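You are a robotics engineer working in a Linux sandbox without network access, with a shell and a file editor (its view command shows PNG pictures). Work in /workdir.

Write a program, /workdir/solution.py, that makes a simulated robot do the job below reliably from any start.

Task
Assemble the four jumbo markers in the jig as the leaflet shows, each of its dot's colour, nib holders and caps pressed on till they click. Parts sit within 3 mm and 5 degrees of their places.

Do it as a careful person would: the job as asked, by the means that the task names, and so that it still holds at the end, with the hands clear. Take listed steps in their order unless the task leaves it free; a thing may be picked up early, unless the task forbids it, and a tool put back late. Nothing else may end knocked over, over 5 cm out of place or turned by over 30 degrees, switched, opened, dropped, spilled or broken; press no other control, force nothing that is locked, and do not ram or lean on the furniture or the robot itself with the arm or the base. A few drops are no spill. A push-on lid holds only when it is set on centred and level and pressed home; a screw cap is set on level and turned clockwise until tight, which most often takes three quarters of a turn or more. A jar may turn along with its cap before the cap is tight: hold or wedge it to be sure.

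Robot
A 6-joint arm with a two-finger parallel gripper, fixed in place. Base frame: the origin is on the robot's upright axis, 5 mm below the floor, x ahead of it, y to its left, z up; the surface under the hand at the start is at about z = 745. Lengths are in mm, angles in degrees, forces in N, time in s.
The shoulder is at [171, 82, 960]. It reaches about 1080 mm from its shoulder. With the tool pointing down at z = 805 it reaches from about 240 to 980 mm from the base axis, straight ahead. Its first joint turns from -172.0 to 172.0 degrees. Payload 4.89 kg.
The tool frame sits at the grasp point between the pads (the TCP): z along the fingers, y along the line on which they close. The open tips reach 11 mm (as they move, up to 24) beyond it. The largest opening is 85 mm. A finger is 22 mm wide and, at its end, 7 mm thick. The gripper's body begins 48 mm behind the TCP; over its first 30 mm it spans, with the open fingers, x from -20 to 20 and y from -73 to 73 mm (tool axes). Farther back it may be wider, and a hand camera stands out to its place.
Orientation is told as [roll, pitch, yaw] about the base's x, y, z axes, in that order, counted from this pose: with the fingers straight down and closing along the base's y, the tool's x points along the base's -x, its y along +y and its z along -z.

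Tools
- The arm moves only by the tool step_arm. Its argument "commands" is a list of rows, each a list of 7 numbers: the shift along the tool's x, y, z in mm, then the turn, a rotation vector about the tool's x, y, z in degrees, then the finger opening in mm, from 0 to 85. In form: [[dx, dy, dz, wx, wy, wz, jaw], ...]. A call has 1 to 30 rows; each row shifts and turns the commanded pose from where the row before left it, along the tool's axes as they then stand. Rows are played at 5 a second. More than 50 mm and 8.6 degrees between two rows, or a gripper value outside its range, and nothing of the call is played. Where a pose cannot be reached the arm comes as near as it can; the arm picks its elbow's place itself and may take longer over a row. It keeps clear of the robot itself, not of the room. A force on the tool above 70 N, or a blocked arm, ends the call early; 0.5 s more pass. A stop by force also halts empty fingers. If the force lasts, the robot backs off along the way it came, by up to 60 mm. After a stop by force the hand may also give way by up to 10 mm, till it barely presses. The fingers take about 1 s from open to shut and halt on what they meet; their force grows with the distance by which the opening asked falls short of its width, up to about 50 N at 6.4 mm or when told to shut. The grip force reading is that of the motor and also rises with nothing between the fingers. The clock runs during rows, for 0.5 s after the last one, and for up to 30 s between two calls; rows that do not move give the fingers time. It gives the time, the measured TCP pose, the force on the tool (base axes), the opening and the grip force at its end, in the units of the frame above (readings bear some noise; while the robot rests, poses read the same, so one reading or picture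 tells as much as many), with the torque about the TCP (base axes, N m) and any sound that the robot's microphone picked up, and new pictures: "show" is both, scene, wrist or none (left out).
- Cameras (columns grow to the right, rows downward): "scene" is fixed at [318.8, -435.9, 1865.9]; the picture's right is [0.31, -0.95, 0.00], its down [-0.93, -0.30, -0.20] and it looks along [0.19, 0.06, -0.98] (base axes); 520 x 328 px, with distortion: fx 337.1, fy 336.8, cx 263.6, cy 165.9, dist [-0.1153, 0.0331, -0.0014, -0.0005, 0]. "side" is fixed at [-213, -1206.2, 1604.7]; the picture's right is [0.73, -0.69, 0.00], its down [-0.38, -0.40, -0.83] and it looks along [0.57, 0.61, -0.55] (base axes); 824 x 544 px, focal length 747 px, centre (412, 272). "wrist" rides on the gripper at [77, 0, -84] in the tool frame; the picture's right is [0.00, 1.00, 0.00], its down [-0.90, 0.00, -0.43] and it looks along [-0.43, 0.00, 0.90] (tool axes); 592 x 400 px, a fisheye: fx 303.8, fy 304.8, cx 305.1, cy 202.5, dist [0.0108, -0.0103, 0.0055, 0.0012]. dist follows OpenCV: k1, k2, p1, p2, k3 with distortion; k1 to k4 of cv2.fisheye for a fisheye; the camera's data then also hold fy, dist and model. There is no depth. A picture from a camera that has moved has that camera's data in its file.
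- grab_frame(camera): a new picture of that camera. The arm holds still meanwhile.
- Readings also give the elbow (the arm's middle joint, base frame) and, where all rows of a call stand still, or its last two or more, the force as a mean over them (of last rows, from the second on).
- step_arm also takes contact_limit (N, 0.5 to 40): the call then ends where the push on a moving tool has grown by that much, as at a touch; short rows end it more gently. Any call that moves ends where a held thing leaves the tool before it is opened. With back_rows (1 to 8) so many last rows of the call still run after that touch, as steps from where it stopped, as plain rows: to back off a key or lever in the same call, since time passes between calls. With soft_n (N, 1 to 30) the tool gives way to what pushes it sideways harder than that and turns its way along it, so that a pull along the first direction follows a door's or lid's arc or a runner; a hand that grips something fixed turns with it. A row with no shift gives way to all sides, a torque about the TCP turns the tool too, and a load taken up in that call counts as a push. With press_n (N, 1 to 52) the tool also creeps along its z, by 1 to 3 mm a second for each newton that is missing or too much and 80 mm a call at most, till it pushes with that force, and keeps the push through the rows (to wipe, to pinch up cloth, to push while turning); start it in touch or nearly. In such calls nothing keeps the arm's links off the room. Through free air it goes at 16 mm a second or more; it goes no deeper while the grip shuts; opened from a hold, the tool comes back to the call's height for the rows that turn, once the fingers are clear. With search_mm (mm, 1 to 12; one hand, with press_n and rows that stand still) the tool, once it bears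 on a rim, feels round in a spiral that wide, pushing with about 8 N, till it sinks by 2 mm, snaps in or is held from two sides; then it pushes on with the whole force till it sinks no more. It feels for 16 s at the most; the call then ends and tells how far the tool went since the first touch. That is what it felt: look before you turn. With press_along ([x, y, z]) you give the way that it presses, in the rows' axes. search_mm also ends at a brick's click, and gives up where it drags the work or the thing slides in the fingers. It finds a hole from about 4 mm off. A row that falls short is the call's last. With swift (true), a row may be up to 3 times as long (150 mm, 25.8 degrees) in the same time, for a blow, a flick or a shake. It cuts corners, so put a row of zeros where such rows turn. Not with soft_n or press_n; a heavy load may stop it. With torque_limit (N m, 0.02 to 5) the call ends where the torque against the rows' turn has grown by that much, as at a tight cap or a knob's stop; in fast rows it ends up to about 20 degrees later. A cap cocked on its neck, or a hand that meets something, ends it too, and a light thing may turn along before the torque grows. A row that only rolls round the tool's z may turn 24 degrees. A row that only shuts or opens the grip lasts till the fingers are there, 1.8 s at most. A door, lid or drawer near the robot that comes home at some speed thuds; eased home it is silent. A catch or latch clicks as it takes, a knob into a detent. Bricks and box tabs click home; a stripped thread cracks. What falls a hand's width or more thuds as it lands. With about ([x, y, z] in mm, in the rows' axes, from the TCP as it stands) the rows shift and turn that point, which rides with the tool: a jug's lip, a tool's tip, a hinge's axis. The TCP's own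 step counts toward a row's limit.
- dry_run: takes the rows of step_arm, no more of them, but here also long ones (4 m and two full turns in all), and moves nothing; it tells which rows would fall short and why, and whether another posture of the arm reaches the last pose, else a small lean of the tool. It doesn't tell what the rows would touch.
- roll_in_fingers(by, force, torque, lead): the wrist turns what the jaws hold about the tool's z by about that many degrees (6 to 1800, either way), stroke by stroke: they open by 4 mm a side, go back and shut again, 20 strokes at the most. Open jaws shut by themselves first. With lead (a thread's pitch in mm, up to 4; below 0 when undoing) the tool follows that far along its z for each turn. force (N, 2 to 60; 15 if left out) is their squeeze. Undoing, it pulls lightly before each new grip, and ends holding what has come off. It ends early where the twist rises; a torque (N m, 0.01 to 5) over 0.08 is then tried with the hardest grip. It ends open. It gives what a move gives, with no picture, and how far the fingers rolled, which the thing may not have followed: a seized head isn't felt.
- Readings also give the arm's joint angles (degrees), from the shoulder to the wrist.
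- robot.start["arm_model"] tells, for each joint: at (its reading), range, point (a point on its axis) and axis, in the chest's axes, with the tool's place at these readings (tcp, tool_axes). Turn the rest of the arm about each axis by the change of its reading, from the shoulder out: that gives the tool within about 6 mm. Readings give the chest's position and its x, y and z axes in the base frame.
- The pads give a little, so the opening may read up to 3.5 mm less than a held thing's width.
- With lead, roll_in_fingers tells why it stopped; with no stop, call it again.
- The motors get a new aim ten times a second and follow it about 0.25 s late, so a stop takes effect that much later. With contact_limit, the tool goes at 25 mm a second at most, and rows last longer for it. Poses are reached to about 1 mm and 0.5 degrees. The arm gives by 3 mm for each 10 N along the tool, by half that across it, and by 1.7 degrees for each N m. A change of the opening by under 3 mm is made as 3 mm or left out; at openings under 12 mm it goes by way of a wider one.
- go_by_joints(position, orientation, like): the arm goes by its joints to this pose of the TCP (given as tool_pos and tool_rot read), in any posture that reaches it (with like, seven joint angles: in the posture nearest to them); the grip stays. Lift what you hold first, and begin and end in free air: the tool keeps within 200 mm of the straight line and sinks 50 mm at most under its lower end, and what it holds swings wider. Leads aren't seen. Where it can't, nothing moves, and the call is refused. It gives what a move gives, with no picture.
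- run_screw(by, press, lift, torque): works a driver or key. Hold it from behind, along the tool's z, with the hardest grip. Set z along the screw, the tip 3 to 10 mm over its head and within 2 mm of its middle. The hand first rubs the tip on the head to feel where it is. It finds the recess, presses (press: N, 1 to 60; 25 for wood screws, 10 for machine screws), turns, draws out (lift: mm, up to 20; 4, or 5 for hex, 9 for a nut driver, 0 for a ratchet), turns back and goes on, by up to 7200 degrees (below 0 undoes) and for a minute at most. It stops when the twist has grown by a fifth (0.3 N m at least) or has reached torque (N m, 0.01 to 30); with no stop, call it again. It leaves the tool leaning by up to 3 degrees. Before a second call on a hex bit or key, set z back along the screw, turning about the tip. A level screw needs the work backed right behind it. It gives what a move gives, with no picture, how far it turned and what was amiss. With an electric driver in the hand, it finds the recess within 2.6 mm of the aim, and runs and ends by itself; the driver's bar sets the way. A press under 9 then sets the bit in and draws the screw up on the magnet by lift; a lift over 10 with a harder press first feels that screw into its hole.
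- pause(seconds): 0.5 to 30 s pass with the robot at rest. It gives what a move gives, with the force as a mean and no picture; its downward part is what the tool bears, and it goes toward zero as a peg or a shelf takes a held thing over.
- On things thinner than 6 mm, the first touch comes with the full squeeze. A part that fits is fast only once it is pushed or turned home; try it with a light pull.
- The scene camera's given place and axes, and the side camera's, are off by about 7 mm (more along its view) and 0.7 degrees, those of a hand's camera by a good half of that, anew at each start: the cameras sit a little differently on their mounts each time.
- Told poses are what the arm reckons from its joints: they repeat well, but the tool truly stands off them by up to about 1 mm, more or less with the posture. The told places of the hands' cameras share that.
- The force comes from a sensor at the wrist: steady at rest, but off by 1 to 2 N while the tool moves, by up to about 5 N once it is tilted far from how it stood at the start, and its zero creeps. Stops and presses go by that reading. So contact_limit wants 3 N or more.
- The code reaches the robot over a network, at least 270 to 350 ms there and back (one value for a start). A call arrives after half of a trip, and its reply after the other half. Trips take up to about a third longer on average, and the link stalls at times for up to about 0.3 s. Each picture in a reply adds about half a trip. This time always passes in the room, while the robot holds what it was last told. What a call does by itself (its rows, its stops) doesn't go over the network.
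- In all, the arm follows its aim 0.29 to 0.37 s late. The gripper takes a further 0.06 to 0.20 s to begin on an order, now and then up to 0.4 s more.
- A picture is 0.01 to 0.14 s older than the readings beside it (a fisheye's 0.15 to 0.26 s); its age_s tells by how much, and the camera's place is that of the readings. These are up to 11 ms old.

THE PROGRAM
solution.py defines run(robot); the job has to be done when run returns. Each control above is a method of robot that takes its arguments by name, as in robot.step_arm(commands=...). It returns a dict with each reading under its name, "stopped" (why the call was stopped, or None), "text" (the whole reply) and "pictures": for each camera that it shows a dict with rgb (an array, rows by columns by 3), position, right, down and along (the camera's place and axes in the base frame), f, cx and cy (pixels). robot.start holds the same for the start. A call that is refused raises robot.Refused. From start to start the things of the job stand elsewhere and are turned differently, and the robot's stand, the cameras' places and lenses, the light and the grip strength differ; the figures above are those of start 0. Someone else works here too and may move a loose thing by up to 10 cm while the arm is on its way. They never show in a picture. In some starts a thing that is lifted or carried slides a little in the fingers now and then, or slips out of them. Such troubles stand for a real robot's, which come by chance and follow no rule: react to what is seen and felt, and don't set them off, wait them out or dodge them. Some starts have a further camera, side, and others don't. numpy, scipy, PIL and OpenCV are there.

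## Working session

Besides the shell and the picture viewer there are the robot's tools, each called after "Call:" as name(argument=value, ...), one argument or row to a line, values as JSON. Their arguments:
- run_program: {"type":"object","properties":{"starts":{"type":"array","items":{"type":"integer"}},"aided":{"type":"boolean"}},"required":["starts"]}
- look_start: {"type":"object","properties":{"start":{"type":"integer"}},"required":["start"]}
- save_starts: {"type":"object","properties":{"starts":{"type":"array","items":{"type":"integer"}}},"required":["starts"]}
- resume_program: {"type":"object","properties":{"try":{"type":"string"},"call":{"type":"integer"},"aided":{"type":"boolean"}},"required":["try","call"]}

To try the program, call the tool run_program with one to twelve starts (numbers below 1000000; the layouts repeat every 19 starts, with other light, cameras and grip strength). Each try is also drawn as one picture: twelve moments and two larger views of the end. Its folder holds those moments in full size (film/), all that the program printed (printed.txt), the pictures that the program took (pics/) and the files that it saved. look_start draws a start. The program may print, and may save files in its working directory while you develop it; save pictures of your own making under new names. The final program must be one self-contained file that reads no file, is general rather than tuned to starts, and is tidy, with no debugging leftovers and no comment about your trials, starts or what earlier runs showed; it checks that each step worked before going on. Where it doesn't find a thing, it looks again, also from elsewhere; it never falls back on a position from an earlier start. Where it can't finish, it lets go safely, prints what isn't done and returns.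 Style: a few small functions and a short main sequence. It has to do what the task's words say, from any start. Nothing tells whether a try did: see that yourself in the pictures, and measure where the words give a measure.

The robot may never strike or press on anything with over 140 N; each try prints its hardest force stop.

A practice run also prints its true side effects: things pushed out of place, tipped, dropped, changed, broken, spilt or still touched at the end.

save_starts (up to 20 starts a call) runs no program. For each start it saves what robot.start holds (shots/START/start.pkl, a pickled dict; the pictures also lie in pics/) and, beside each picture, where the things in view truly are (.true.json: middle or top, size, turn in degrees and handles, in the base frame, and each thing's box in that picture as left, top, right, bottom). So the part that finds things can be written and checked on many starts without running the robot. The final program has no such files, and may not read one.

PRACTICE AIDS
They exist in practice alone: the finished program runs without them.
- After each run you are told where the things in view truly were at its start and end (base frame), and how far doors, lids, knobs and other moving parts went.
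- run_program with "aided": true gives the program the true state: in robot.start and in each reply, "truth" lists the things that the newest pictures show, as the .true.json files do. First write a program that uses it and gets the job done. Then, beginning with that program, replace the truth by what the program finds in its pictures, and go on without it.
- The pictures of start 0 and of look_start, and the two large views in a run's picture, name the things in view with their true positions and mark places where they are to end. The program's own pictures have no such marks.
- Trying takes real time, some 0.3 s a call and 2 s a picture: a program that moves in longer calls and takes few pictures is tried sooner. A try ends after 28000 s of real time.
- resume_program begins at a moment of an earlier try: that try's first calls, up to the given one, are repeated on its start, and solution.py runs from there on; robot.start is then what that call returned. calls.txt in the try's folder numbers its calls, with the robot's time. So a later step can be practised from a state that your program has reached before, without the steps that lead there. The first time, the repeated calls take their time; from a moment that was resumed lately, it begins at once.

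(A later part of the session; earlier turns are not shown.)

```bash
cd /workdir && cat src/70_plan.py
```

```text
# ---------------------------------------------------------------- grasps and ways

SIGHT = unit(np.array([-0.27, 0.0, 0.96]))      # tool frame; the middle of what the fingers leave in view


def hand_spheres(opening):
    """Spheres (x, y, z, radius; tool frame) that cover the hand, with a little to spare."""
    y, z = opening / 2, tip_at(opening)
    outline = ((0, 0), (7, 0), (7, 5), (13.5, 7), (13.5, 15), (13.5, 25), (13.5, 37), (0, 12), (0, 25))
    finger = [(x, y + out, z - back, 1.0) for x in np.linspace(-1, 1, 4) * PAD_HALF_WIDTH for out, back in outline]
    finger += [(x, y + 17 + t * (38 - y), z - 47 - t * (z + 25), 15) for x in (-7, 7) for t in (0, 0.5, 1)]
    finger += [(0, 22, -68, 24), (-42, 14, -102, 27)]
    middle = [(0, 0, -68, 24), (0, 0, -112, 47), (0, 0, -155, 48), (0, 0, -200, 55)]
    camera = [(83, 0, -100, 29), (55, 0, -118, 25)]
    return np.concatenate([finger, np.multiply(finger, [1, -1, 1, 1]), middle, camera])


def lowest(pose, spheres):
    return (pose[0][2] + spheres[:, :3] @ pose[1][2] - spheres[:, 3]).min()


def clearance(scene, blocks, p, R, spheres, spare=2.0):
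    """For tool poses: the room between the blocks and the spheres or the wrist; -100 where the pose can't be taken."""
    wrist = arm_at(joints_of(p, R))[2]
    points = np.concatenate([p[:, None] + spheres[:, :3] @ R.transpose(0, 2, 1), wrist], 1)
    radii = np.r_[spheres[:, 3], np.full(wrist.shape[1], WRIST_RADIUS)]
    possible = reachable(p, R, spare) & ((points[..., 2] - radii).min(1) > scene.table)
    room = np.full(len(p), -100.0)
    if possible.any():
        room[possible] = (distance_to(blocks, points[possible]) - radii).min(1)
    return room


@dataclass(eq=False)
class Grasp:
    """How a part sits in the tool frame: its foot, and three axes of which the last is its own."""
    foot: np.ndarray
    axes: np.ndarray
    width: float
    cost: float

    def poses(self, part, spins):
        """The tool poses that hold the part where it is, by the spin about its axis."""
        sides = blend(*across(part.axis), spins)
        R = np.stack([sides, np.cross(part.axis, sides), part.axis + 0 * sides], -1) @ self.axes.T
        return part.foot - R @ self.foot, R

    def half_turned(self):
        return replace(self, foot=turn([0, 0, 180]) @ self.foot, axes=turn([0, 0, 180]) @ self.axes)

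    def spheres(self, kind):
        along = np.linspace(kind.radius, kind.length - kind.radius, 5)[:, None]
        return np.c_[self.foot + along * self.axes[:, 2], np.full(5, kind.radius + 3)]


def side_grasps(kind, slants):
    """Grasps across the part, by the angle between the tool and the part's axis."""
    tip, side = tip_at(2 * kind.radius), np.array([0.0, 1.0, 0.0])
    for slant, bite in itertools.product(slants, (PAD_HALF_WIDTH, kind.radius - 2.2, kind.radius - 4.5)):
        sin, cos = np.sin(np.radians(slant)), np.cos(np.radians(slant))
        axis, inward = np.array([-sin, 0, -cos]), np.array([-cos, 0, sin])
        corner = np.array([-np.copysign(PAD_HALF_WIDTH, cos), 0, tip])
        for along in np.linspace(kind.hold[0] + 2, kind.hold[1] - 4, 4):
            foot = corner - bite * inward - along * axis
            x, _, z = (foot + np.arange(*kind.hold)[:, None] * axis).T
            contact = np.sum((np.abs(x) < PAD_HALF_WIDTH) & (z < tip) & (z > tip - PAD_LENGTH))
            if contact >= 9:
                cost = 0.4 * max(0, min(20, np.ptp(kind.hold) - 3) - contact) + min(PAD_HALF_WIDTH - bite, 5)
                yield Grasp(foot, np.c_[side, np.cross(axis, side), axis], 2 * kind.radius, cost)


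def makeshift_grasps(kind):
    """Grasps for a part that lies close to a wall: by its neck, or from end to end."""
    x, y, z = np.eye(3)
    for start, _, radius in kind.white[-1:]:
        foot = (tip_at(2 * radius) - 7) * z + (start + 2 + PAD_HALF_WIDTH) * x
        yield Grasp(foot, np.c_[y, -z, -x], 2 * radius, 20)
    for bite in (kind.radius - 2.5, kind.radius - 6) if kind.length < 70 else ():
        foot = (tip_at(kind.length) - bite) * z - kind.length / 2 * y
        yield Grasp(foot, np.c_[x, -z, y], kind.length, 25 + kind.radius - bite)


@dataclass
class Stance:
    """A tool pose at a part, and how far the fingers are open there when they don't grip."""
    grasp: Grasp
    spin: float
    opening: float
    cost: float

    def pose(self, part):
        p, R = self.grasp.poses(part, [self.spin])
        return p[0], R[0]


def best_stance(scene, blocks, grasp, part):
    """The best free pose for taking or leaving the part with that grasp, or None."""
    spins = np.arange(0.0, 360.0, 10.0)
    p, R = grasp.poses(part, spins)
    usable = (np.abs(R[:, 2, 1]) < 0.4) & reachable(p + 120 * UP, R)
    if not usable.any():
        return None
    spins, p, R = spins[usable], p[usable], R[usable]
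    roll, lean = np.abs(R[:, 2, 1]), 1 + R[:, 2, 2]
    turning = np.abs(wrap(yaw_of(R[:, :, 1]) - 90 - yaw_of(part.foot)))
    costs, best = grasp.cost + 40 * roll + 10 * lean + turning * (1 / 90 + lean / 10), None
    for gap, cost in ((7.0, 0), (3.0, 6)):
        opening = grasp.width + 2 * gap
        room = clearance(scene, blocks, p, R, np.r_[hand_spheres(opening), hand_spheres(grasp.width)[:36:9]])
        total = np.where(room > 0, costs + cost + 2 * np.maximum(5 - room, 0), np.inf)
        if total.min() < (best.cost if best else np.inf):
            best = Stance(grasp, spins[total.argmin()], opening, total.min())
    return best


def stances(scene, grasps, part):
    """The best stance at the part for each grasp that has one, the cheapest first."""
    blocks = scene.blocks(without=part)
    found = (best_stance(scene, blocks, grasp, part) for grasp in grasps)
    return sorted(filter(None, found), key=lambda stance: stance.cost)


def direct_plan(scene, part):
    """Stances for taking the part and for seating it with one and the same grasp, or None."""
    picks = {pick.grasp: pick for pick in stances(scene, side_grasps(part.kind, (0, 15, 30, 37, 45, 52, 60, 66)), part)}
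    plans = [(picks[place.grasp], place) for place in stances(scene, picks, scene.seated(part.kind, part.colour))]
    return min(plans, key=lambda plan: plan[0].cost + plan[1].cost, default=None)


def resting_places(scene, part):
    """The part as it would lie in the open, at the three best places and in several directions."""
    grid = np.stack(np.meshgrid(np.arange(-220, -60, 20), np.arange(-400, 401, 20), 0), -1).reshape(-1, 3)
    places = (scene.jig.middle + grid @ scene.jig.axes.T) * [1, 1, 0] + UP * (scene.table + part.kind.radius)
    merits = (distance_to(scene.blocks(without=part), places) - 0.05 * np.linalg.norm(places - part.heart, axis=1)
              - np.maximum(np.abs(np.hypot(places[:, 0], places[:, 1]) - 560) - 90, 0))
    for _ in range(3):
        place = places[merits.argmax()]
        merits[np.linalg.norm(places - place, axis=1) < 70] = -np.inf
        for axis in heading(yaw_of(place) + np.array([0, 45, -45, 90, -90, 135, -135, 180])):
            yield replace(part, foot=place - part.kind.heart * axis, axis=axis, sunk=0.0, leaning=False)


def laying_plan(scene, part, picks):
    """The first of the picks with a place where a direct plan can take the part later on, or None.

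    Gives the pick, the stance for leaving the part, and the part as laid.
    """
    @functools.cache
    def handy(laid):
        return all(direct_plan(later, rest) for rest in laid.likely_rests(scene.table))

    later, places = scene.foreseen(part), list(resting_places(scene, part))
    blocks = scene.blocks(without=part)
    for pick, laid in itertools.product(picks, places):
        leave = best_stance(scene, blocks, pick.grasp, laid)
        if leave and handy(laid):
            return pick, leave, laid
    return None


def staging_plan(scene, part):
    """A way to take the part from where it is hard to get at and lay it in the open, or None."""
    anywhere = replace(part.kind, hold=part.kind.body)
    grasps = [*side_grasps(anywhere, (45, 60, 75, 90, 105, 120, 135)), *makeshift_grasps(part.kind)]
    grasps += [grasp.half_turned() for grasp in grasps]
    return laying_plan(scene, part, stances(scene, grasps, part)[:12])


def rolling_plan(scene, part):
    """A way to roll a lying part into the open under the fingertips: (tool pose on top of it, stroke), or None."""
    if part.upright or part.leaning:
        return None
    side, blocks, spheres = across(part.axis)[0], scene.blocks(without=part), hand_spheres(0)
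    line, top = part.at(np.linspace(0, part.kind.length, 5)), part.heart + UP * (part.kind.radius - 8 * part.axis[2])
    way = max((side, -side), key=lambda way: distance_to(blocks, line + 25 * way).min())
    for behind, facing in itertools.product((19, 16, 13, 10), (-way, way)):
        p, R = top + (PAD_HALF_WIDTH - behind) * way + tip_at(0) * UP, pointing(yaw_of(facing))
        stroke = 2 * (behind - 2) * way
        if clearance(scene, blocks, p + np.outer([0, 0.5, 1], stroke), np.array([R] * 3), spheres).min() > 0.8:
            return (p, R), stroke
    return None


def find_way(scene, start, goal, spheres):
    """Waypoints to the goal: straight up, across as low as is free, and straight down.

    The way across stays higher than a barrel, since a part may stand where it isn't known to.
    """
    blocks = scene.blocks()

    def room(way, over=scene.kinds[0].length):
        p, R = map(np.concatenate, zip(*(poses_between(a, b, 25.0) for a, b in zip(way[:1] + way, way))))
        return clearance(scene, blocks + scene.layer(over), p, R, spheres, spare=0).min()

    def lifted(p, R):
        lifts = np.unique((scene.table + np.array([105, 160, 220, 290]) - lowest((p, R), spheres)).clip(0))
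        return [(p + lift * UP, R) for lift in lifts]

    def hub(pose):
        joints = joints_of(*pose)
        return arm_at(np.array([max(joints[0], -100), 10, 95, 105, 90, joints[5]]))[:2]

    vias = [], [hub(start)], [hub(goal)], [hub(start), hub(goal)]
    ways = [[up, *via, down] for up in lifted(*start) for down in lifted(*goal) for via in vias]
    ways.sort(key=lambda way: way[0][0][2] + way[-1][0][2] + 150 * len(way))
    way = next((way for way in ways if room(way) > 12), None) or max(ways, key=room)
    if room(way, over=25) < 2:
        raise Trouble("there is no free way")
    return [pose for pose in way if min(np.linalg.norm(pose[0] - end[0]) for end in (start, goal)) > 1] + [goal]


def viewpoint(scene, target, toward, distance, part=None):
    """The free tool pose whose camera sees the target most nearly from the direction `toward`, or None."""
    yaws, slants, spins = (values.ravel() for values in np.meshgrid(
        yaw_of(toward) + np.array([0, 15, -15, 30, -30, 50, -50, 80, -80]),
        angle_between(unit(toward), UP) - np.array([0, 8, 16, 26, 38, 50]), np.arange(0, 360, 30)))
    ways = blend(UP, heading(yaws), slants)
    sides = blend(heading(yaws + 90), np.cross(ways, heading(yaws + 90)), spins)
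    y = np.array([0.0, 1.0, 0.0])
    R = np.stack([-ways, sides, np.cross(sides, ways)], -1) @ np.array([SIGHT, y, np.cross(SIGHT, y)])
    eyes = target + distance * ways
    p = eyes - R @ CAMERA
    free = clearance(scene, scene.blocks() + scene.layer(30), p, R, hand_spheres(85)) > 18
    free &= reachable(p + 70 * UP, R)
    if part:
        free &= scene.in_sight(eyes, part)
    costs = angle_between(ways, unit(toward)) + np.abs(joints_of(p, R)[:, 5]) / 20 + 8 * np.abs(R[:, 2, 1])
    best = np.where(free, costs, np.inf).argmin()
    return (p[best], R[best]) if free.any() else None
```

```bash
cd /workdir && cat src/50_parts.py src/60_scene.py
```

```text
# ---------------------------------------------------------------- the parts and how they look

@dataclass(frozen=True, eq=False)
class Kind:
    """A kind of part. Places along it count from its foot, the end that is down in the finished marker."""
    name: str
    length: float
    radius: float
    seat: float             # height of its foot over the table in the finished marker
    body: tuple             # from where to where it is coloured
    hold: tuple             # from where to where it may be gripped
    white: tuple = ()       # white stretches: from, to, radius
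    trim: tuple = ()        # further coloured stretches
    mouth: tuple = ()       # place and radius of the open end, if that is what tells the ends apart

    def scaled(self, scale):
        return Kind(self.name, *(scale * np.array(v, float) for v in astuple(self)[1:]))

    @property
    def clicks(self):
        return self.name in ("nib holder", "cap")

    @property
    def heart(self):
        return np.mean(self.body)

    def sag(self, rise):
        """How far the part hangs under its heart when its axis rises by that sine."""
        rims = [(0, self.radius), (self.body[1], self.radius)] + [(end, radius) for _, end, radius in (*self.white, *self.trim)]
        return np.max([(self.heart - along) * rise + radius * np.sqrt(1 - rise ** 2) for along, radius in rims], 0)


KINDS = (Kind("barrel", 84, 12.0, 5.9, (4, 69), (36, 74), white=((69, 74, 12), (74, 84, 10)), mouth=(84, 10.3)),
         Kind("ink core", 90, 7.0, 9.4, (0, 90), (74, 90)),
         Kind("nib holder", 50, 11.6, 79.8, (0, 23.4), (1, 23.4), white=((24, 33, 8.6),), trim=((42, 50, 3),)),
         Kind("cap", 37, 11.0, 102.7, (0, 37), (4, 36), mouth=(0, 11)))

# How each kind may rest: how likely that is, the tilt of its axis over the table, and whether it leans on something.
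RESTS = {"barrel": ((1.0, 90, False), (0.9, 0, False), (0.7, -90, False), (0.8, 20, True)),
         "ink core": ((1.1, 90, False), (0.8, 0, False), (0.7, 20, True)),
         "nib holder": ((1.0, 0, False), (1.0, -19, False), (0.7, 90, False), (0.7, 15, True)),
         "cap": ((1.0, 0, False), (0.7, 90, False), (0.7, 15, True))}


@dataclass(eq=False)
class Part:
    kind: Kind
    colour: str
    foot: np.ndarray
    axis: np.ndarray
    sunk: float = 0.0       # how much of it is hidden in a hole
    leaning: bool = False
    odds: float = 1.0       # of its resting this way
    match: float = 0.0      # how well it fitted the pictures, about 1 at best

    def at(self, along):
        return self.foot + np.multiply.outer(along, self.axis)

    @property
    def heart(self):
        return self.at(self.kind.heart)

    @property
    def upright(self):
        return abs(self.axis[2]) > 0.95

    @property
    def merit(self):
        return self.odds * self.match

    @property
    def name(self):
        return f"{self.colour} {self.kind.name}"

    def resting(self, floor, tilt):
        """The part with its heart over the same spot, but tilted so and resting on `floor`."""
        axis = heading(yaw_of(self.axis)) * np.cos(np.radians(tilt)) + UP * np.sin(np.radians(tilt))
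        heart = np.r_[self.heart[:2], floor + self.kind.sag(axis[2])]
        return replace(self, foot=heart - self.kind.heart * axis, axis=axis)

    def likely_rests(self, floor):
        """The ways in which a part that was laid here may have settled."""
        return [self.resting(floor, tilt) for odds, tilt, _ in RESTS[self.kind.name] if odds == 1 and tilt < 90] or [self]

    def along(self, axis):
        return replace(self, foot=self.heart - self.kind.heart * axis, axis=axis)

    def both_ways(self):
        return self, self.along(-self.axis)


def edge_contrast(view, paint, stretch, feet, axes, blur, count, sleeve=False, footless=False):
    """For each pose of a cylinder: how much more of the paint lies just inside its outline than just outside.

    Of a sleeve the ends are hidden, so that only the near halves of its rims show.
    """
    start, end, radius = stretch
    sight = feet + (start + end) / 2 * axes - view.eye
    margin = (1.6 * np.linalg.norm(sight[0]) / view.focal[0]) + blur
    side = unit(np.cross(axes, sight) + 1e-6)[:, None]
    near = np.cross(axes, side[:, 0])[:, None]
    along = np.linspace(start, end, 2 * count + 1)[1::2, None]
    line = feet[:, None] + along * axes[:, None]
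    points, normals = [line + radius * side, line - radius * side], [side + 0 * line, 0 * line - side]
    angles = np.linspace(0, np.pi, count + 2)[1:-1, None]
    for place, way in ((start, -1), (end, 1))[footless:]:
        rim = (feet + place * axes)[:, None]
        sight = unit(rim - view.eye)
        slant = (sight * axes[:, None]).sum(-1, keepdims=True)
        half = 1 if sleeve else np.sign(way * slant)
        points.append(rim + radius * (np.cos(angles) * side + half * np.sin(angles) * near))
        normals.append(unit(np.cos(angles) * half * way * slant * side
                            + way * np.sin(angles) * unit(axes[:, None] - slant * sight + 1e-6)))
    points, normals = np.concatenate(points, 1), np.concatenate(normals, 1)
    inside = view.sample(paint, points - min(margin, 0.7 * radius) * normals)
    return (inside - view.sample(paint, points + margin * normals)).clip(-0.5, 1).mean(1)


def likeness(part, views, feet, axes, blur):
    """For each pose: how well the part would explain the pictures, about 1 at best."""
    kind, total = part.kind, 0
    labelled, stretch = kind.name == "barrel", (max(kind.body[0], part.sunk), kind.body[1], kind.radius)
    for view in views:
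        body = edge_contrast(view, part.colour, stretch, feet, axes, blur, 6, sleeve=labelled)
        rest = [edge_contrast(view, paint, other, feet, axes, blur / 2, 3, footless=True)
                for paint, others in (("white", kind.white), (part.colour, kind.trim)) for other in others]
        total += 0.7 * body + 0.45 * np.mean(rest, 0) if rest else body
    return total / len(views) * (1.4 if labelled else 1.0)


def climb(score, start, spread, rounds):
    """A random search for the highest score, with a spread that narrows from round to round."""
    random, best = np.random.default_rng(0), np.array([start], float)
    for k in range(rounds):
        tries = best[random.integers(len(best), size=100)] + random.normal(size=(100, len(start))) * spread * 0.62 ** k
        tries[:len(best)] = best
        scores = score(tries, 0.4 * spread[0] * 0.62 ** k if k < rounds - 1 else 0)
        best = tries[np.argsort(-scores)[:8]]
    return best[0], scores.max()


def fit_part(guess, views, floor, spread, rounds=9):
    """The best pose near `guess`; `spread` is that of the place, the height over `floor`, the yaw and the tilt."""
    kind = guess.kind

    def poses(x):
        yaw, tilt = np.radians(x[:, 3:].T)
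        axes = np.stack([np.cos(yaw) * np.cos(tilt), np.sin(yaw) * np.cos(tilt), np.sin(tilt)], -1)
        return np.c_[x[:, :2], floor + np.abs(x[:, 2]) + kind.sag(axes[:, 2])] - kind.heart * axes, axes

    rise = np.clip(guess.axis[2], -1, 1)
    start = [*guess.heart[:2], max(guess.heart[2] - kind.sag(rise) - floor, 0), yaw_of(guess.axis), np.degrees(np.arcsin(rise))]
    x, match = climb(lambda x, blur: likeness(guess, views, *poses(x), blur),
                     start, np.array([spread[0], *spread], float), rounds)
    feet, axes = poses(x[None])
    return replace(guess, foot=feet[0], axis=axes[0], match=match)


def hollowness(part, views):
    """How much darker the part's mouth is than the rim all round it; None if no picture looks into the mouth."""
    along, radius = part.kind.mouth
    mouth, outward = part.at(along), part.axis * (1 if along else -1)
    views = [view for view in views if unit(view.eye - mouth) @ outward > 0.45 and view.shows(mouth)]
    if not views:
        return None
    view = max(views, key=lambda view: unit(view.eye - mouth) @ outward)
    steps = np.array(list(itertools.product(np.linspace(-2, 2, 9), repeat=2)))
    middles = (mouth + steps @ across(unit(view.eye - mouth)))[:, None]
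    ring = radius * blend(*across(part.axis), np.arange(0, 360, 20))
    rim, inside = (view.sample("light", middles + share * ring) + 0.02 for share in (0.88, 0.5))
    return np.percentile(np.log(rim / inside), 25, axis=1).max()


# ---------------------------------------------------------------- what stands on the table

@dataclass
class Block:
    """An obstacle that is solid down to the table: a rectangle with rounded corners, and a top."""
    middle: np.ndarray
    yaw: float
    half: tuple
    top: float
    rounding: float = 0.0
    slope: float = 0.0      # of the top along the yaw

    def distance(self, points):
        (cos, sin, _), x, y = heading(self.yaw), points[..., 0] - self.middle[0], points[..., 1] - self.middle[1]
        x, y = cos * x + sin * y, cos * y - sin * x
        beside = corner_distance(np.abs(x) - self.half[0] + self.rounding, np.abs(y) - self.half[1] + self.rounding)
        above = (points[..., 2] - self.top - self.slope * x) / np.hypot(1, self.slope)
        return corner_distance(beside - self.rounding, above)


def corner_distance(a, b):
    return np.hypot(np.maximum(a, 0), np.maximum(b, 0)) + np.minimum(np.maximum(a, b), 0)


def distance_to(blocks, points):
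    """From each point to the nearest block, up to 100 mm."""
    low, high = points.reshape(-1, 3).min(0), points.reshape(-1, 3).max(0)
    nearest = np.full(points.shape[:-1], 100.0)
    for block in blocks:
        if np.linalg.norm((block.middle - block.middle.clip(low, high))[:2]) < np.hypot(*block.half) + 100:
            nearest = np.minimum(nearest, block.distance(points))
    return nearest


def block_of(part):
    kind, rise = part.kind, part.axis[2]
    level = np.sqrt(max(1 - rise ** 2, 0))
    middle, yaw = part.at(kind.length / 2), yaw_of(part.axis)
    half = (kind.length / 2 * level + kind.radius * abs(rise), kind.radius)
    if abs(rise) > 0.7:
        return Block(middle, yaw, half, middle[2] + kind.length / 2 * abs(rise) + kind.radius * level, kind.radius)
    return Block(middle, yaw, half, middle[2] + kind.radius / level, 3.0, rise / level)


def leaflet_blocks(jig, edge, yaw, half_width):
    """The leaning face of the leaflet, by the middle of its lower edge, and the room behind it."""
    slope = 1 / np.tan(np.radians(LEAFLET_LEAN))
    depth = LEAFLET_HEIGHT / slope
    return [Block(edge + heading(yaw) * (depth / 2 - 3), yaw, (depth / 2, half_width), jig.table + LEAFLET_HEIGHT / 2, slope=slope),
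            Block(edge + heading(yaw) * (depth + 77), yaw, (80, half_width), jig.table + LEAFLET_HEIGHT)]


def find_leaflet(views, jig):
    """The leaflet as an obstacle. Its lower edge is the strongest long step from dark to bright behind the jig."""
    def step_map(yaw):
        grid = np.stack(np.meshgrid(np.arange(110, 400, 3.0), np.arange(-600, 600, 3.0), jig.table - jig.middle[2]), -1)
        points = jig.middle + grid[:, :, 0] @ turn(yaw * UP).T
        layers = np.ma.array([view.sample("light", points) for view in views],
                             mask=[~view.shows(points) for view in views])
        light = np.log(np.ma.median(layers, 0) + 0.05)
        step = (light[:, 3:] - light[:, :-3]).filled(0).clip(-0.1, 0.5)
        step = cv2.blur(step, (1, int(LEAFLET_WIDTH / 3)), borderType=cv2.BORDER_CONSTANT)
        row, column = np.unravel_index(step.argmax(), step.shape)
        return step.max(), yaw, points[row, column + 1]

    yaw = max(step_map(jig.yaw + d) for d in np.arange(-18, 19, 3.0))[1]
    _, yaw, edge = max(step_map(yaw + d) for d in np.arange(-2, 2.1, 1.0))
    return leaflet_blocks(jig, edge, yaw, LEAFLET_WIDTH / 2 + 30)


def overlap(a, b):
    ends = [part.at(np.linspace(0.15, 0.85, 6) * part.kind.length) for part in (a, b)]
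    return np.linalg.norm(ends[0][:, None] - ends[1], axis=-1).min() < 0.75 * (a.kind.radius + b.kind.radius)


class Scene:
    """What is known of the table: the fixed things, the loose parts and the parts in the jig, by name."""

    def __init__(self, jig):
        self.jig, self.table, self.loose, self.built = jig, jig.table, {}, {}
        self.last_seen = {}     # places of parts that have gone from there
        self.felt = {}          # true axes of caps that turned out to be upside down
        self.kinds = [kind.scaled(jig.scale) for kind in KINDS]
        self.plates = self.plate(jig.middle, JIG_EDGES, JIG_HEIGHT)
        self.tall = [Block(jig.middle + heading(jig.yaw) * (WALL_DISTANCE + 500), jig.yaw, (500, 3000), 3000)]

    def plate(self, middle, edges, height, spare=0.0):
        """A holder for four parts with a lug at each end; `edges` count from `middle`."""
        scale, yaw = self.jig.scale, self.jig.yaw
        middle = middle + heading(yaw) * scale * np.mean(edges)
        half_length = scale * PLATE_LENGTH / 2 + spare
        return [Block(middle, yaw, (scale * np.ptp(edges) / 2, half_length), self.table + scale * height),
                Block(middle, yaw, (11.0, half_length + 22), self.table + 7)]

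    def layer(self, height):
        """An obstacle of that height all over the table."""
        return [Block(self.jig.middle, 0, (2000, 2000), self.table + height)]

    def add_rack(self):
        """Places the rack by the ink cores that stand in it."""
        places = [part.foot @ self.jig.axes for part in self.loose.values() if part.sunk]
        if len(places) < 2:
            raise Trouble("the rack of ink cores wasn't found")
        ahead, left, _ = np.transpose(places)
        middle = self.jig.axes @ [np.median(ahead), (left.min() + left.max()) / 2, 0]
        self.plates += self.plate(middle, RACK_EDGES, RACK_HEIGHT, max(3 * PITCH * self.jig.scale - np.ptp(left), 0) / 2)

    def seated(self, kind, colour):
        """The part as it is to stand in the jig."""
        foot = np.r_[self.jig.hole(colour)[:2], self.table + kind.seat]
        hidden = {"barrel": self.jig.middle[2], "ink core": self.table + self.kinds[0].seat + self.kinds[0].length}
        return Part(kind, colour, foot, UP, sunk=hidden.get(kind.name, foot[2]) - foot[2])

    def foreseen(self, part):
        """The scene without the part, at its fullest during the step that takes the part."""
        later, steps = copy.copy(self), self.kinds[:self.kinds.index(part.kind) + 1]
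        later.loose = {name: other for name, other in self.loose.items()
                       if other.kind not in steps[:-1] and name != part.name}
        seated = itertools.starmap(self.seated, itertools.product(steps, COLOURS))
        later.built = {other.name: other for other in seated}
        return later

    def missing(self):
        return [(kind, colour) for kind in self.kinds for colour in COLOURS
                if not {f"{colour} {kind.name}"} & {*self.loose, *self.built}]

    def forget(self, part):
        self.last_seen[part.name] = part.heart
        self.loose.pop(part.name, None)

    def parts(self):
        return [*self.loose.values(), *self.built.values()]

    def blocks(self, without=None):
        """All obstacles but the parts that overlap `without`."""
        others = [part for part in self.parts() if not (without and overlap(part, without))]
        return self.plates + self.tall + [block_of(part) for part in others]

    def in_sight(self, eyes, part, along=None):
        """From which places nothing hides the part's body, or the places `along` it."""
        side = across(part.axis)[0] * 0.8 * part.kind.radius
        along = np.interp([0.35, 0.9], [0, 1], [part.sunk, part.kind.body[1]]) if along is None else along
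        spots = np.concatenate([part.at(along) + side, part.at(along) - side])
        sights = spots + unit(eyes[:, None] - spots) * np.arange(8, 220, 9.0)[:, None, None, None]
        apart = [block for block in self.blocks(part) if block.distance(spots).max() > 0]
        return distance_to(apart, sights).min((0, 2)) > 0

    def views_of(self, part, views, most=5):
        """The pictures that show the part best."""
        ends = part.at(np.maximum(part.kind.body, part.sunk))
        clear = self.in_sight(np.array([view.eye for view in views]), part) if views else []
        views = [view for view, free in zip(views, clear) if free and view.shows(ends).all()]
        return sorted(views, key=lambda view: -np.linalg.norm(np.cross(view.eye - part.heart, part.axis))
                      / np.sum((view.eye - part.heart) ** 2))[:most]

    def right_way_round(self, part, views):
        """The cap or barrel with its mouth at the end that looks open, unless its axis is known by feel."""
        ways, eyes = part.both_ways(), np.array([view.eye for view in views])
        if not views:
            return part
        if part.name in self.felt and abs(part.axis @ self.felt[part.name]) > 0.95:
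            return max(ways, key=lambda way: way.axis @ self.felt[part.name])
        darks = [hollowness(way, itertools.compress(views, self.in_sight(eyes, way, way.kind.mouth[:1]))) for way in ways]
        unseen = 0.42 if part.kind.name == "cap" else 0.1
        return ways[np.argmax([unseen if dark is None else dark for dark in darks])]

    def floor_under(self, part):
        under = [plate.top for plate in self.plates[::2] if plate.distance(np.r_[part.heart[:2], self.table]) < -3]
        return self.table + RACK_FLOOR if part.sunk else max(under, default=self.table)

    def refit(self, part, views):
        """The part's pose by these pictures, if it has hardly moved; None if they don't show its place."""
        views = self.views_of(part, views)
        spread = (3, 2, 8, 6) if part.leaning else (3, 0, 10, 0)
        return fit_part(part, views, self.floor_under(part), spread) if views else None

    def refresh(self, views, within=np.inf):
        """Fits the loose parts anew by the pictures taken `within` that distance, and forgets those that are gone."""
        for part in list(self.loose.values()):
            shown = self.views_of(part, [view for view in views if np.linalg.norm(view.eye - part.heart) < within])
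            now = self.refit(part, shown)
            if now and now.match < 0.4 * part.match:
                self.forget(part)
            elif len(shown) > 1:
                self.loose[part.name] = now

    def spots(self, views, middle, reach):
        """For each colour, the places round `middle` where most pictures agree on that colour."""
        grid = np.stack(np.meshgrid(*(np.arange(-r, r, 4.0) for r in reach), 0), -1)[:, :, 0] @ self.jig.axes.T
        votes = dict.fromkeys(COLOURS, 0)
        for height in (13, 45):
            points = grid + [*middle[:2], self.table + height]
            shown = np.array([view.shows(points) / np.linalg.norm(points - view.eye, axis=-1) for view in views])
            shown *= distance_to(self.blocks(), points) > 3
            shown *= (points - self.jig.middle) @ self.jig.axes[:, 0] > -TABLE_FRONT
            for colour in COLOURS:
                vote = (shown * [view.sample(colour, points).clip(0, 1) for view in views]).sum(0)
                vote = cv2.GaussianBlur(vote / (shown.sum(0) + 1e-3), (0, 0), 1.2)
                votes[colour] = np.maximum(votes[colour], vote)
        peaks = {colour: (vote == cv2.dilate(vote, np.ones((9, 9)))) & (vote > 0.25) for colour, vote in votes.items()}
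        return {colour: points[peak][np.argsort(-votes[colour][peak])[:10]] for colour, peak in peaks.items()}

    def guesses(self, kind, colour, spot):
        """Such a part at the spot in each way in which it may rest there, with the height of what it rests on."""
        along, room = heading(self.jig.yaw + 90), distance_to(self.blocks(), spot)
        for odds, tilt, leaning in RESTS[kind.name]:
            guess = Part(kind, colour, spot - kind.heart * along, along, leaning=leaning, odds=odds)
            in_rack = len(self.plates) == 2 or self.floor_under(guess) > self.table
            if kind.name == "ink core" and tilt == 90 and in_rack:
                guess.sunk = RACK_HEIGHT - RACK_FLOOR
            if not leaning or room < 0.6 * kind.length:
                yield guess.resting(self.floor_under(guess), tilt), self.floor_under(guess)

    def identify(self, kind, colour, spot, views):
        """The likeliest way in which such a part rests at the spot, or None."""
        found = []
        for guess, floor in self.guesses(kind, colour, spot):
            shown, spread = self.views_of(guess, views), (10, 4, 180, 25) if guess.leaning else (6, 0, 180, 0)
            if shown and (rough := fit_part(guess, shown, floor, spread, rounds=4)).match > 0.2:
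                shown = self.views_of(rough, views) or shown
                rough.odds *= 1 if len(shown) >= min(len(views), 2) else 0.7
                turns = (0,) if rough.upright else (0, 90, 180, 270) if kind.name == "nib holder" else (0, 180)
                ways = [rough.along(turn(angle * UP) @ rough.axis) for angle in turns]
                found += [fit_part(way, shown, floor, np.minimum(spread, [2, 2, 8, 8]), rounds=6) for way in ways]
        return max((part for part in found if part.merit > LEAST_MATCH), key=lambda part: part.merit, default=None)

    def detect(self, views, middle, reach):
        """Looks for the missing parts round `middle`, and shares out the patches of each colour among them."""
        def merit(parts):
            clash = any(overlap(a, b) for a, b in itertools.combinations(parts, 2))
            return -1 if clash else sum(part.merit for part in parts)

        spots, missing, known = self.spots(views, middle, reach), self.missing(), self.parts()
        for colour in COLOURS:
            options = []
            for kind in (kind for kind in self.kinds if (kind, colour) in missing):
                found = filter(None, (self.identify(kind, colour, spot, views) for spot in spots[colour]))
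                found = [part for part in found if not any(overlap(part, other) for other in known)]
                options.append(sorted(found, key=lambda part: -part.merit)[:4] + [None])
            choices = ([part for part in choice if part] for choice in itertools.product(*options))
            self.loose.update({part.name: part for part in max(choices, key=merit)})

    def update(self, views, middle, reach):
        if views:
            self.refresh(views)
            self.detect(views, middle, reach)
```

```bash
cd /workdir && cat dev.py tb.sh lg.sh s3.py e3.py exphead.py expbody.py; ls runs | tail -30
```

```text
# ======== dev hooks
import sys, pickle, time, traceback
_run = run
class Spy:
    def __init__(s, robot): s.r=robot; s.start=robot.start; s.n=0; s.truth=robot.start.get('truth',[]); s.Refused=robot.Refused; s.npic=0; s.clock=0
    def __getattr__(s, name):
        def call(**k):
            rep=getattr(s.r,name)(**k); s.n+=1; s.clock=rep['clock']; s.last=rep
            if rep['pictures']: s.truth=rep.get('truth',[]); s.npic+=1
            o={a:b for a,b in k.items() if a not in('commands','press_along')}
            if (o and 'show' not in o) or rep['stopped'] or rep.get('heard') or VERBOSE:
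                print('    #%d t%.0f'%(s.n,rep['clock']),len(k.get('commands',[])),o,'pos',rep['tool_pos'],'F',rep['wrist_force'],'op',rep['opening'],rep['stopped'] or '',rep.get('heard',''),rep.get('the tool went since the first touch',''))
            return rep
        return call
VERBOSE=False; SPY=None; KEEP=[]
def near_truth(part):
    L=[t for t in SPY.truth if t['name'].split()[-1]==part.kind.name.split()[-1]]
    m=part.at(part.kind.length/2)
    if not L: return ''
    t=min(L,key=lambda t:np.linalg.norm(t['centre']-m)); return 'err %s tilt %s dyaw %.0f'%((t['centre']-m).round(1),t['tilt'],wrap(t['yaw']-yaw_of(part.axis)))
def desc(p): return '%s m%.2f at %s ax %s %s'%(p.name,p.match,p.at(p.kind.length/2).round(1),p.axis.round(2),near_truth(p))
def hook(cls,name,before=None,after=None):
    f=getattr(cls,name)
    def g(*a,**k):
        if before: before(*a,**k)
        r=f(*a,**k)
        if after: after(r,*a,**k)
        return r
    setattr(cls,name,g)
def callers(): return [f.name for f in traceback.extract_stack()[::-1] if f.name not in('g','<lambda>','callers','after_pic','look','<listcomp>','picture')]
def dump(p): return p and (p.kind.name,p.colour,p.foot,p.axis,p.sunk)
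def after_pic(v,e):
    jpg=cv2.imencode('.jpg',v.picture['rgb'],[cv2.IMWRITE_JPEG_QUALITY,96,cv2.IMWRITE_JPEG_SAMPLING_FACTOR,cv2.IMWRITE_JPEG_SAMPLING_FACTOR_444])[1]
    KEEP.append(dict(tag=callers()[0],n=SPY.n,pic=dict(v.picture,rgb=jpg),pose=v.tool,op=v.opening,truth=SPY.truth,cur=dump(CUR[0])))
EYES=[]; CUR=[None]
def cur(p): CUR[0]=p
hook(Eyes,'picture',after=after_pic)
hook(Eyes,'__init__',after=lambda r,e,*a:EYES.append(e))
hook(Eyes,'explore',after=lambda r,e:print('#%d t%.0f'%(SPY.n,SPY.clock),'jig',e.scene.jig.middle.round(1),'yaw %.1f scale %.3f table %.1f'%(e.scene.jig.yaw,e.scene.jig.scale,e.scene.table),e.scene.jig.order,'mount',e.mount.round(1),'\n missing',[(k.name,c) for k,c in e.scene.missing()],'weak',{n:round(float(p.match),2) for n,p in e.scene.loose.items() if p.match<0.55}))
hook(Eyes,'close_views',before=lambda e,p,**k:cur(p))
hook(Eyes,'inspect',after=lambda r,e,n:print('  #%d inspect'%SPY.n,desc(r[0]),len(r[1]),''))
_hol=hollowness
def hollowness(p,v):
    r=_hol(p,v); print('   hollow',p.name,p.axis.round(2),r if r is None else round(float(r),2)); return r
def inhand(h,s,p,R):
    aim=h.arm.aim; h.arm.wait(show='wrist'); h.arm.aim=aim
    q,Q=h.arm.pose; g=h.held[1].grasp; m=q+Q@(g.foot+g.axes[:,2]*s.kind.length/2)
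    L=[t for t in SPY.truth if t['name'].split()[-1]==s.kind.name.split()[-1]]
    t=min(L,key=lambda t:np.linalg.norm(t['centre']-m),default=None)
    print('   INHAND',s.name,t and ((t['centre']-m)@Q).round(1),t and t['tilt'])
    after_pic(View(h.arm.pictures['wrist'],h.arm.pose,h.arm.opening,h.eyes.mount),None)
hook(Eyes,'search',before=lambda e,n:print('  #%d SEARCH'%SPY.n,n),after=lambda r,e,n:print('   found',n in e.scene.loose and desc(e.scene.loose[n])))
hook(Eyes,'sees',before=lambda e,p:cur(p))
_fit_part=fit_part
def fit_part(g,*a,**k):
    r=_fit_part(g,*a,**k)
    if g is CUR[0] and callers()[1]=='sees': print('   #%d sees'%SPY.n,g.name,'m%.2f off'%r.match,(r.foot-g.foot).round(1),near_truth(g))
    return r
hook(Scene,'forget',before=lambda s,p:print('   FORGET',p.name) if callers()[0]=='refresh' else 0)
hook(Scene,'refit',after=lambda r,s,p,v:print('   hover',len(v),r and 'm%.2f moved %.1f %s'%(r.match,np.linalg.norm(r.heart-p.heart),near_truth(r))) if callers()[0]=='take' else 0)
hook(Hand,'take',before=lambda h,p,st,v:(cur(p),print('  #%d take'%SPY.n,p.name,'slant',round(angle_between(st.grasp.axes[:,2],-UP)),'w %.1f open %.1f cost %.0f'%(st.grasp.width,st.opening,st.cost))),after=lambda r,h,*a:print('   held',h.arm.opening))
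hook(Hand,'lay',before=lambda h,p,st:print('  #%d lay'%SPY.n,p.name,p.heart.round()))
hook(Hand,'roll',before=lambda h,p,po,st:print('  #%d roll'%SPY.n,p.name,st.round()))
for _n in ('sink_in','set_on'): hook(Hand,_n,before=lambda h,s,p,R:(inhand(h,s,p,R),print('  #%d insert'%SPY.n,s.name,p.round(1))))
hook(Hand,'push_home',before=lambda h,s:print('  #%d PUSH'%SPY.n,s.name,round(s.at((s.kind.body[1] if s.kind.name=='nib holder' else s.kind.length)+24)[2],1)),after=lambda r,h,s:print('   pushed',r))
hook(Hand,'fit',before=lambda h,k,c:print('#%d t%.0f FIT'%(SPY.n,SPY.clock),c,k.name))
hook(Hand,'square_up',before=lambda h,s:print('the SQUARE',s.name))
hook(Hand,'recover',before=lambda h:print('  #%d RECOVER'%SPY.n,h.arm.opening))
def run(robot):
    global SPY
    sys.stdout=open('log.txt','w',buffering=1); SPY=Spy(robot); t0=time.time()
    try: _run(SPY)
    except Exception: traceback.print_exc(file=sys.stdout); traceback.print_exc(limit=-2,file=sys.__stdout__)
    print('END calls',SPY.n,'pics',SPY.npic,'clock',SPY.clock,'real %.0f cpu %.0f'%(time.time()-t0,time.process_time()))
    j=EYES[0].scene and EYES[0].scene.jig
    pickle.dump((KEEP[:250],EYES[0].mount,j and (j.middle,j.yaw,j.scale,j.order)),open('data.pkl','wb'))
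#!/bin/bash
for d in runs/$1_start*; do echo "== ${d#*_} $(grep -c PUSH $d/log.txt) push, $(grep -c ' lay ' $d/log.txt) lay, $(grep -c ' roll ' $d/log.txt) roll, $(grep -c "'press_n': 15" $d/log.txt) p15, $(tail -1 $d/log.txt)"; grep -E "^the |^a |^there|^neither|FORGET|SEARCH|Error|missing \[\(" $d/log.txt | grep -v "is finished" | sed 's/stopped in row [0-9]* of [0-9]*//; s/^ *//' | cut -c1-90 | uniq -c | sed 's/^ *1 //; s/^ *//' | tr '\n' ';'; echo; done
#!/bin/bash
# lg.sh run start [from] [n]
grep -v "$HIDE" runs/$1_start$2/log.txt | sed "s/stopped in row.*/STOP/; s/'contact_limit'/cl/; s/'press_n'/pn/; s/'search_mm'/srch/" | cut -c1-${W:-170}
import re,sys,glob,numpy as np
for d in sorted(glob.glob(f'runs/{sys.argv[1]}_start*')):
    L=open(d+'/log.txt').read().split('\n'); o=[]; on=False; odd=[]
    for l in L:
        if 'INHAND' in l:
            m=re.search(r'\[(.*)\] (\d+)',l)
            if m and (np.linalg.norm(np.array(m[1].split(),float))>2.8 or 3<int(m[2])<177): odd.append(l.strip()[7:])
        if ' insert ' in l: o.append([l.split()[3][0],0]); on=True
        elif 'PUSH' in l or 'FIT' in l or 'RECOVER' in l: on=False
        elif on and "'contact_limit': 5" in l: o[-1][1]+=1
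    print(d[9:],' '.join(f'{k}{n}' for k,n in o if n>1+(k=='c')),odd)
from solution import *
import pickle,sys,time
LAY=pickle.load(open('lay.pk','rb'))
def scene_of(n,leaf=(215,0)):
    mid,yaw,s,T=LAY[n]; table=np.median([t['foot_top_z'][0] for t in T if t['name'][0]=='j'])
    jig=Jig(np.r_[mid[:2],table+37*s],yaw,s,('green','red','blue','black')); sc=Scene(jig)
    K=dict(zip('minj',sc.kinds)); cnt=dict.fromkeys('minj',0)
    for t in T:
        c=t['name'][0]; k=K[c]; tilt=t['tilt'] if 10<t['tilt']<80 else 90*round(t['tilt']/90)
        a=turn(t['yaw']*UP)@turn([0,tilt,0])@UP; foot=np.array(t['centre'])-k.length/2*a
        if tilt in(0,90): foot[2]=table+(k.radius if tilt else 5*(c=='i'))
        p=Part(k,COLOURS[cnt[c]],foot,a,sunk=17*(c=='i')); cnt[c]+=1; sc.loose[p.name]=p
    sc.add_rack()
    far=max(((p.heart-jig.middle)@jig.axes)[0] for p in sc.loose.values() if abs(((p.heart-jig.middle)@jig.axes)[1])<260)
    edge=jig.middle+jig.axes@[max(leaf[0],far+45),leaf[1],0]; d=135
    sc.tall+=[Block(edge+heading(yaw)*(d/2-3),yaw,(d/2,235),table+145,slope=2.14),Block(edge+heading(yaw)*(d+77),yaw,(80,235),table+290)]
    return sc
def slant(g): return ('N' if g.cost==20 else round(angle_between(g.axes[:,2],-UP))) if abs(g.axes[1,2])<.5 else 'END'
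class FakeArm:
    def __init__(s): s.aim=(520*heading(0)+1000*UP,pointing(0)); s.jaw=s.opening=85; s.rows=0
    def move(s,*w,**k):
        for x in w: s.rows+=len(poses_between(s.aim,x)[0])+1; s.aim=x
        return True
class FakeEyes(Eyes):
    def picture(s): return s.arm.aim
def look(sc,arm,p):
    e=FakeEyes(arm); e.scene=sc; V=e.close_views(p)
    if len(V)<2: return 'V%d'%len(V)
    if p.kind.name=='cap' and not p.upright:
        d=sorted(abs((v[1]@SIGHT)@p.axis) for v in V)
        if d[0]<0.55: return '<%.1f,%.1f>'%tuple(d)
    return ''
def make_room(sc,arm,p):
    o=''
    for _ in range(3):
        o+=look(sc,arm,p); st=staging_plan(sc,p)
        if st:
            o+='S%s(%.0f)>'%(slant(st[0].grasp),st[0].cost); travel(arm,sc,st[0].pose(p)); del sc.loose[p.name]
            travel(arm,sc,st[1].pose(st[2]),load=st[0].grasp.spheres(p.kind))
            sc.loose[p.name]=st[2]; return o
        r=rolling_plan(sc,p)
        if not r: return o+'NONE'
        o+='R%.0f'%(np.linalg.norm(r[1])/2); p=sc.loose[p.name]=replace(p,foot=p.foot+r[1]/2)
    return o
if __name__=='__main__':
  for n in map(int,sys.argv[1:]):
    sc=scene_of(n); o='%2d '%n; t0=time.time(); arm=FakeArm()
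    for k in sc.kinds:
        if not k.clicks:
          for p in list(sc.loose.values()):
            if p.kind.clicks and not direct_plan(sc.foreseen(p),p): o+='['+p.kind.name[0]+make_room(sc,arm,p)+']'
        o+='| '
        for c in COLOURS:
            p=sc.loose[f'{c} {k.name}']; plan=direct_plan(sc,p); seat=sc.seated(k,c)
            try:
              if not plan:
                o+=make_room(sc,arm,p); p=sc.loose[p.name]; plan=direct_plan(sc,p)
              if plan:
                o+=look(sc,arm,p)+'%s(%.0f) '%(slant(plan[0].grasp),plan[0].cost+plan[1].cost)
                travel(arm,sc,plan[0].pose(p),plan[0].opening); arm.opening=plan[0].grasp.width; del sc.loose[p.name]
                travel(arm,sc,plan[1].pose(seat),load=plan[0].grasp.spheres(k)); arm.opening=85
            except Trouble as e: o+='NOWAY '
            sc.loose.pop(p.name,0); sc.built[p.name]=seat
    print(o,'%.0fs rows %d'%(time.time()-t0,arm.rows),flush=True)

import sys, pickle
class Spy:
    def __init__(s, robot): s.r=robot; s.start=robot.start; s.Refused=robot.Refused
    def __getattr__(s, name):
        def call(**k):
            s.rep=getattr(s.r,name)(**k); return s.rep
        return call
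def near(spy,xy,r=25): return [(t['name'].split()[-1],t['centre'],t['tilt']) for t in spy.rep['truth'] if np.hypot(*(t['centre'][:2]-xy[:2]))<r]
def setup2(robot,runs): return setup(robot,runs,0)
def setup(robot,runs,jaw=None):
    sys.stdout=open('log.txt','w',buffering=1)
    spy=Spy(robot); arm=Arm(spy); arm.jaw=arm.opening if jaw is None else jaw; eyes=Eyes(arm)
    arm.settle(show='wrist'); B=[np.array(t['centre']) for t in spy.rep['truth'] if 'barrel' in t['name']]
    D=[pickle.load(open(f'/workdir/runs/{r}/data.pkl','rb'))[1:] for r in runs]
    eyes.mount,j=min(D,key=lambda d:sum(min(np.linalg.norm(Jig(*d[1]).hole(c)-b) for c in COLOURS) for b in B))
    eyes.scene=Scene(Jig(*j)); return spy,arm,eyes,eyes.scene,Hand(arm,eyes)
def run(robot):
    spy,arm,eyes,sc,hand=setup2(robot,['027_start15','031_start56'])
    p,R=arm.pose; core=arm.opening<18
    s=sc.seated(sc.kinds[core],'red' if core else 'blue'); p=np.r_[sc.jig.hole(s.colour)[:2],p[2]]
    rim=p-12*UP; arm.tare()
    for force,stir in ((9,2.5),(6,2.5),(6,3.2)):
      print(force,stir,end=': ')
      for off in heading(np.arange(0,360,45))*2.2:
        arm.move((p+off-5*UP,R)); free=arm.move((rim+off-8*UP,R),step=1.5,contact_limit=5); h=arm.height; q=arm.pose[0]-p
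        if not free: arm.press(force,11,stir)
        print('free' if free else '(%.1f,%.1f) %.1f>%.1f'%(q[0],q[1],h-rim[2],arm.height-rim[2]),end='; ')
        arm.shift(UP*(p[2]-5-arm.height),step=6)
      arm.wait(show='wrist'); print(near(spy,s.foot),arm.pose[0])
027_start17
027_start4
028_start4
029_start12
030_start1
030_start11
030_start13
030_start14
030_start16
030_start18
030_start5
030_start6
030_start8
031_start13
031_start40
031_start41
031_start42
031_start43
031_start44
031_start45
031_start46
031_start47
031_start48
031_start49
031_start56
032_start56
033_start45
034_start49
035_start56
036_start15
```

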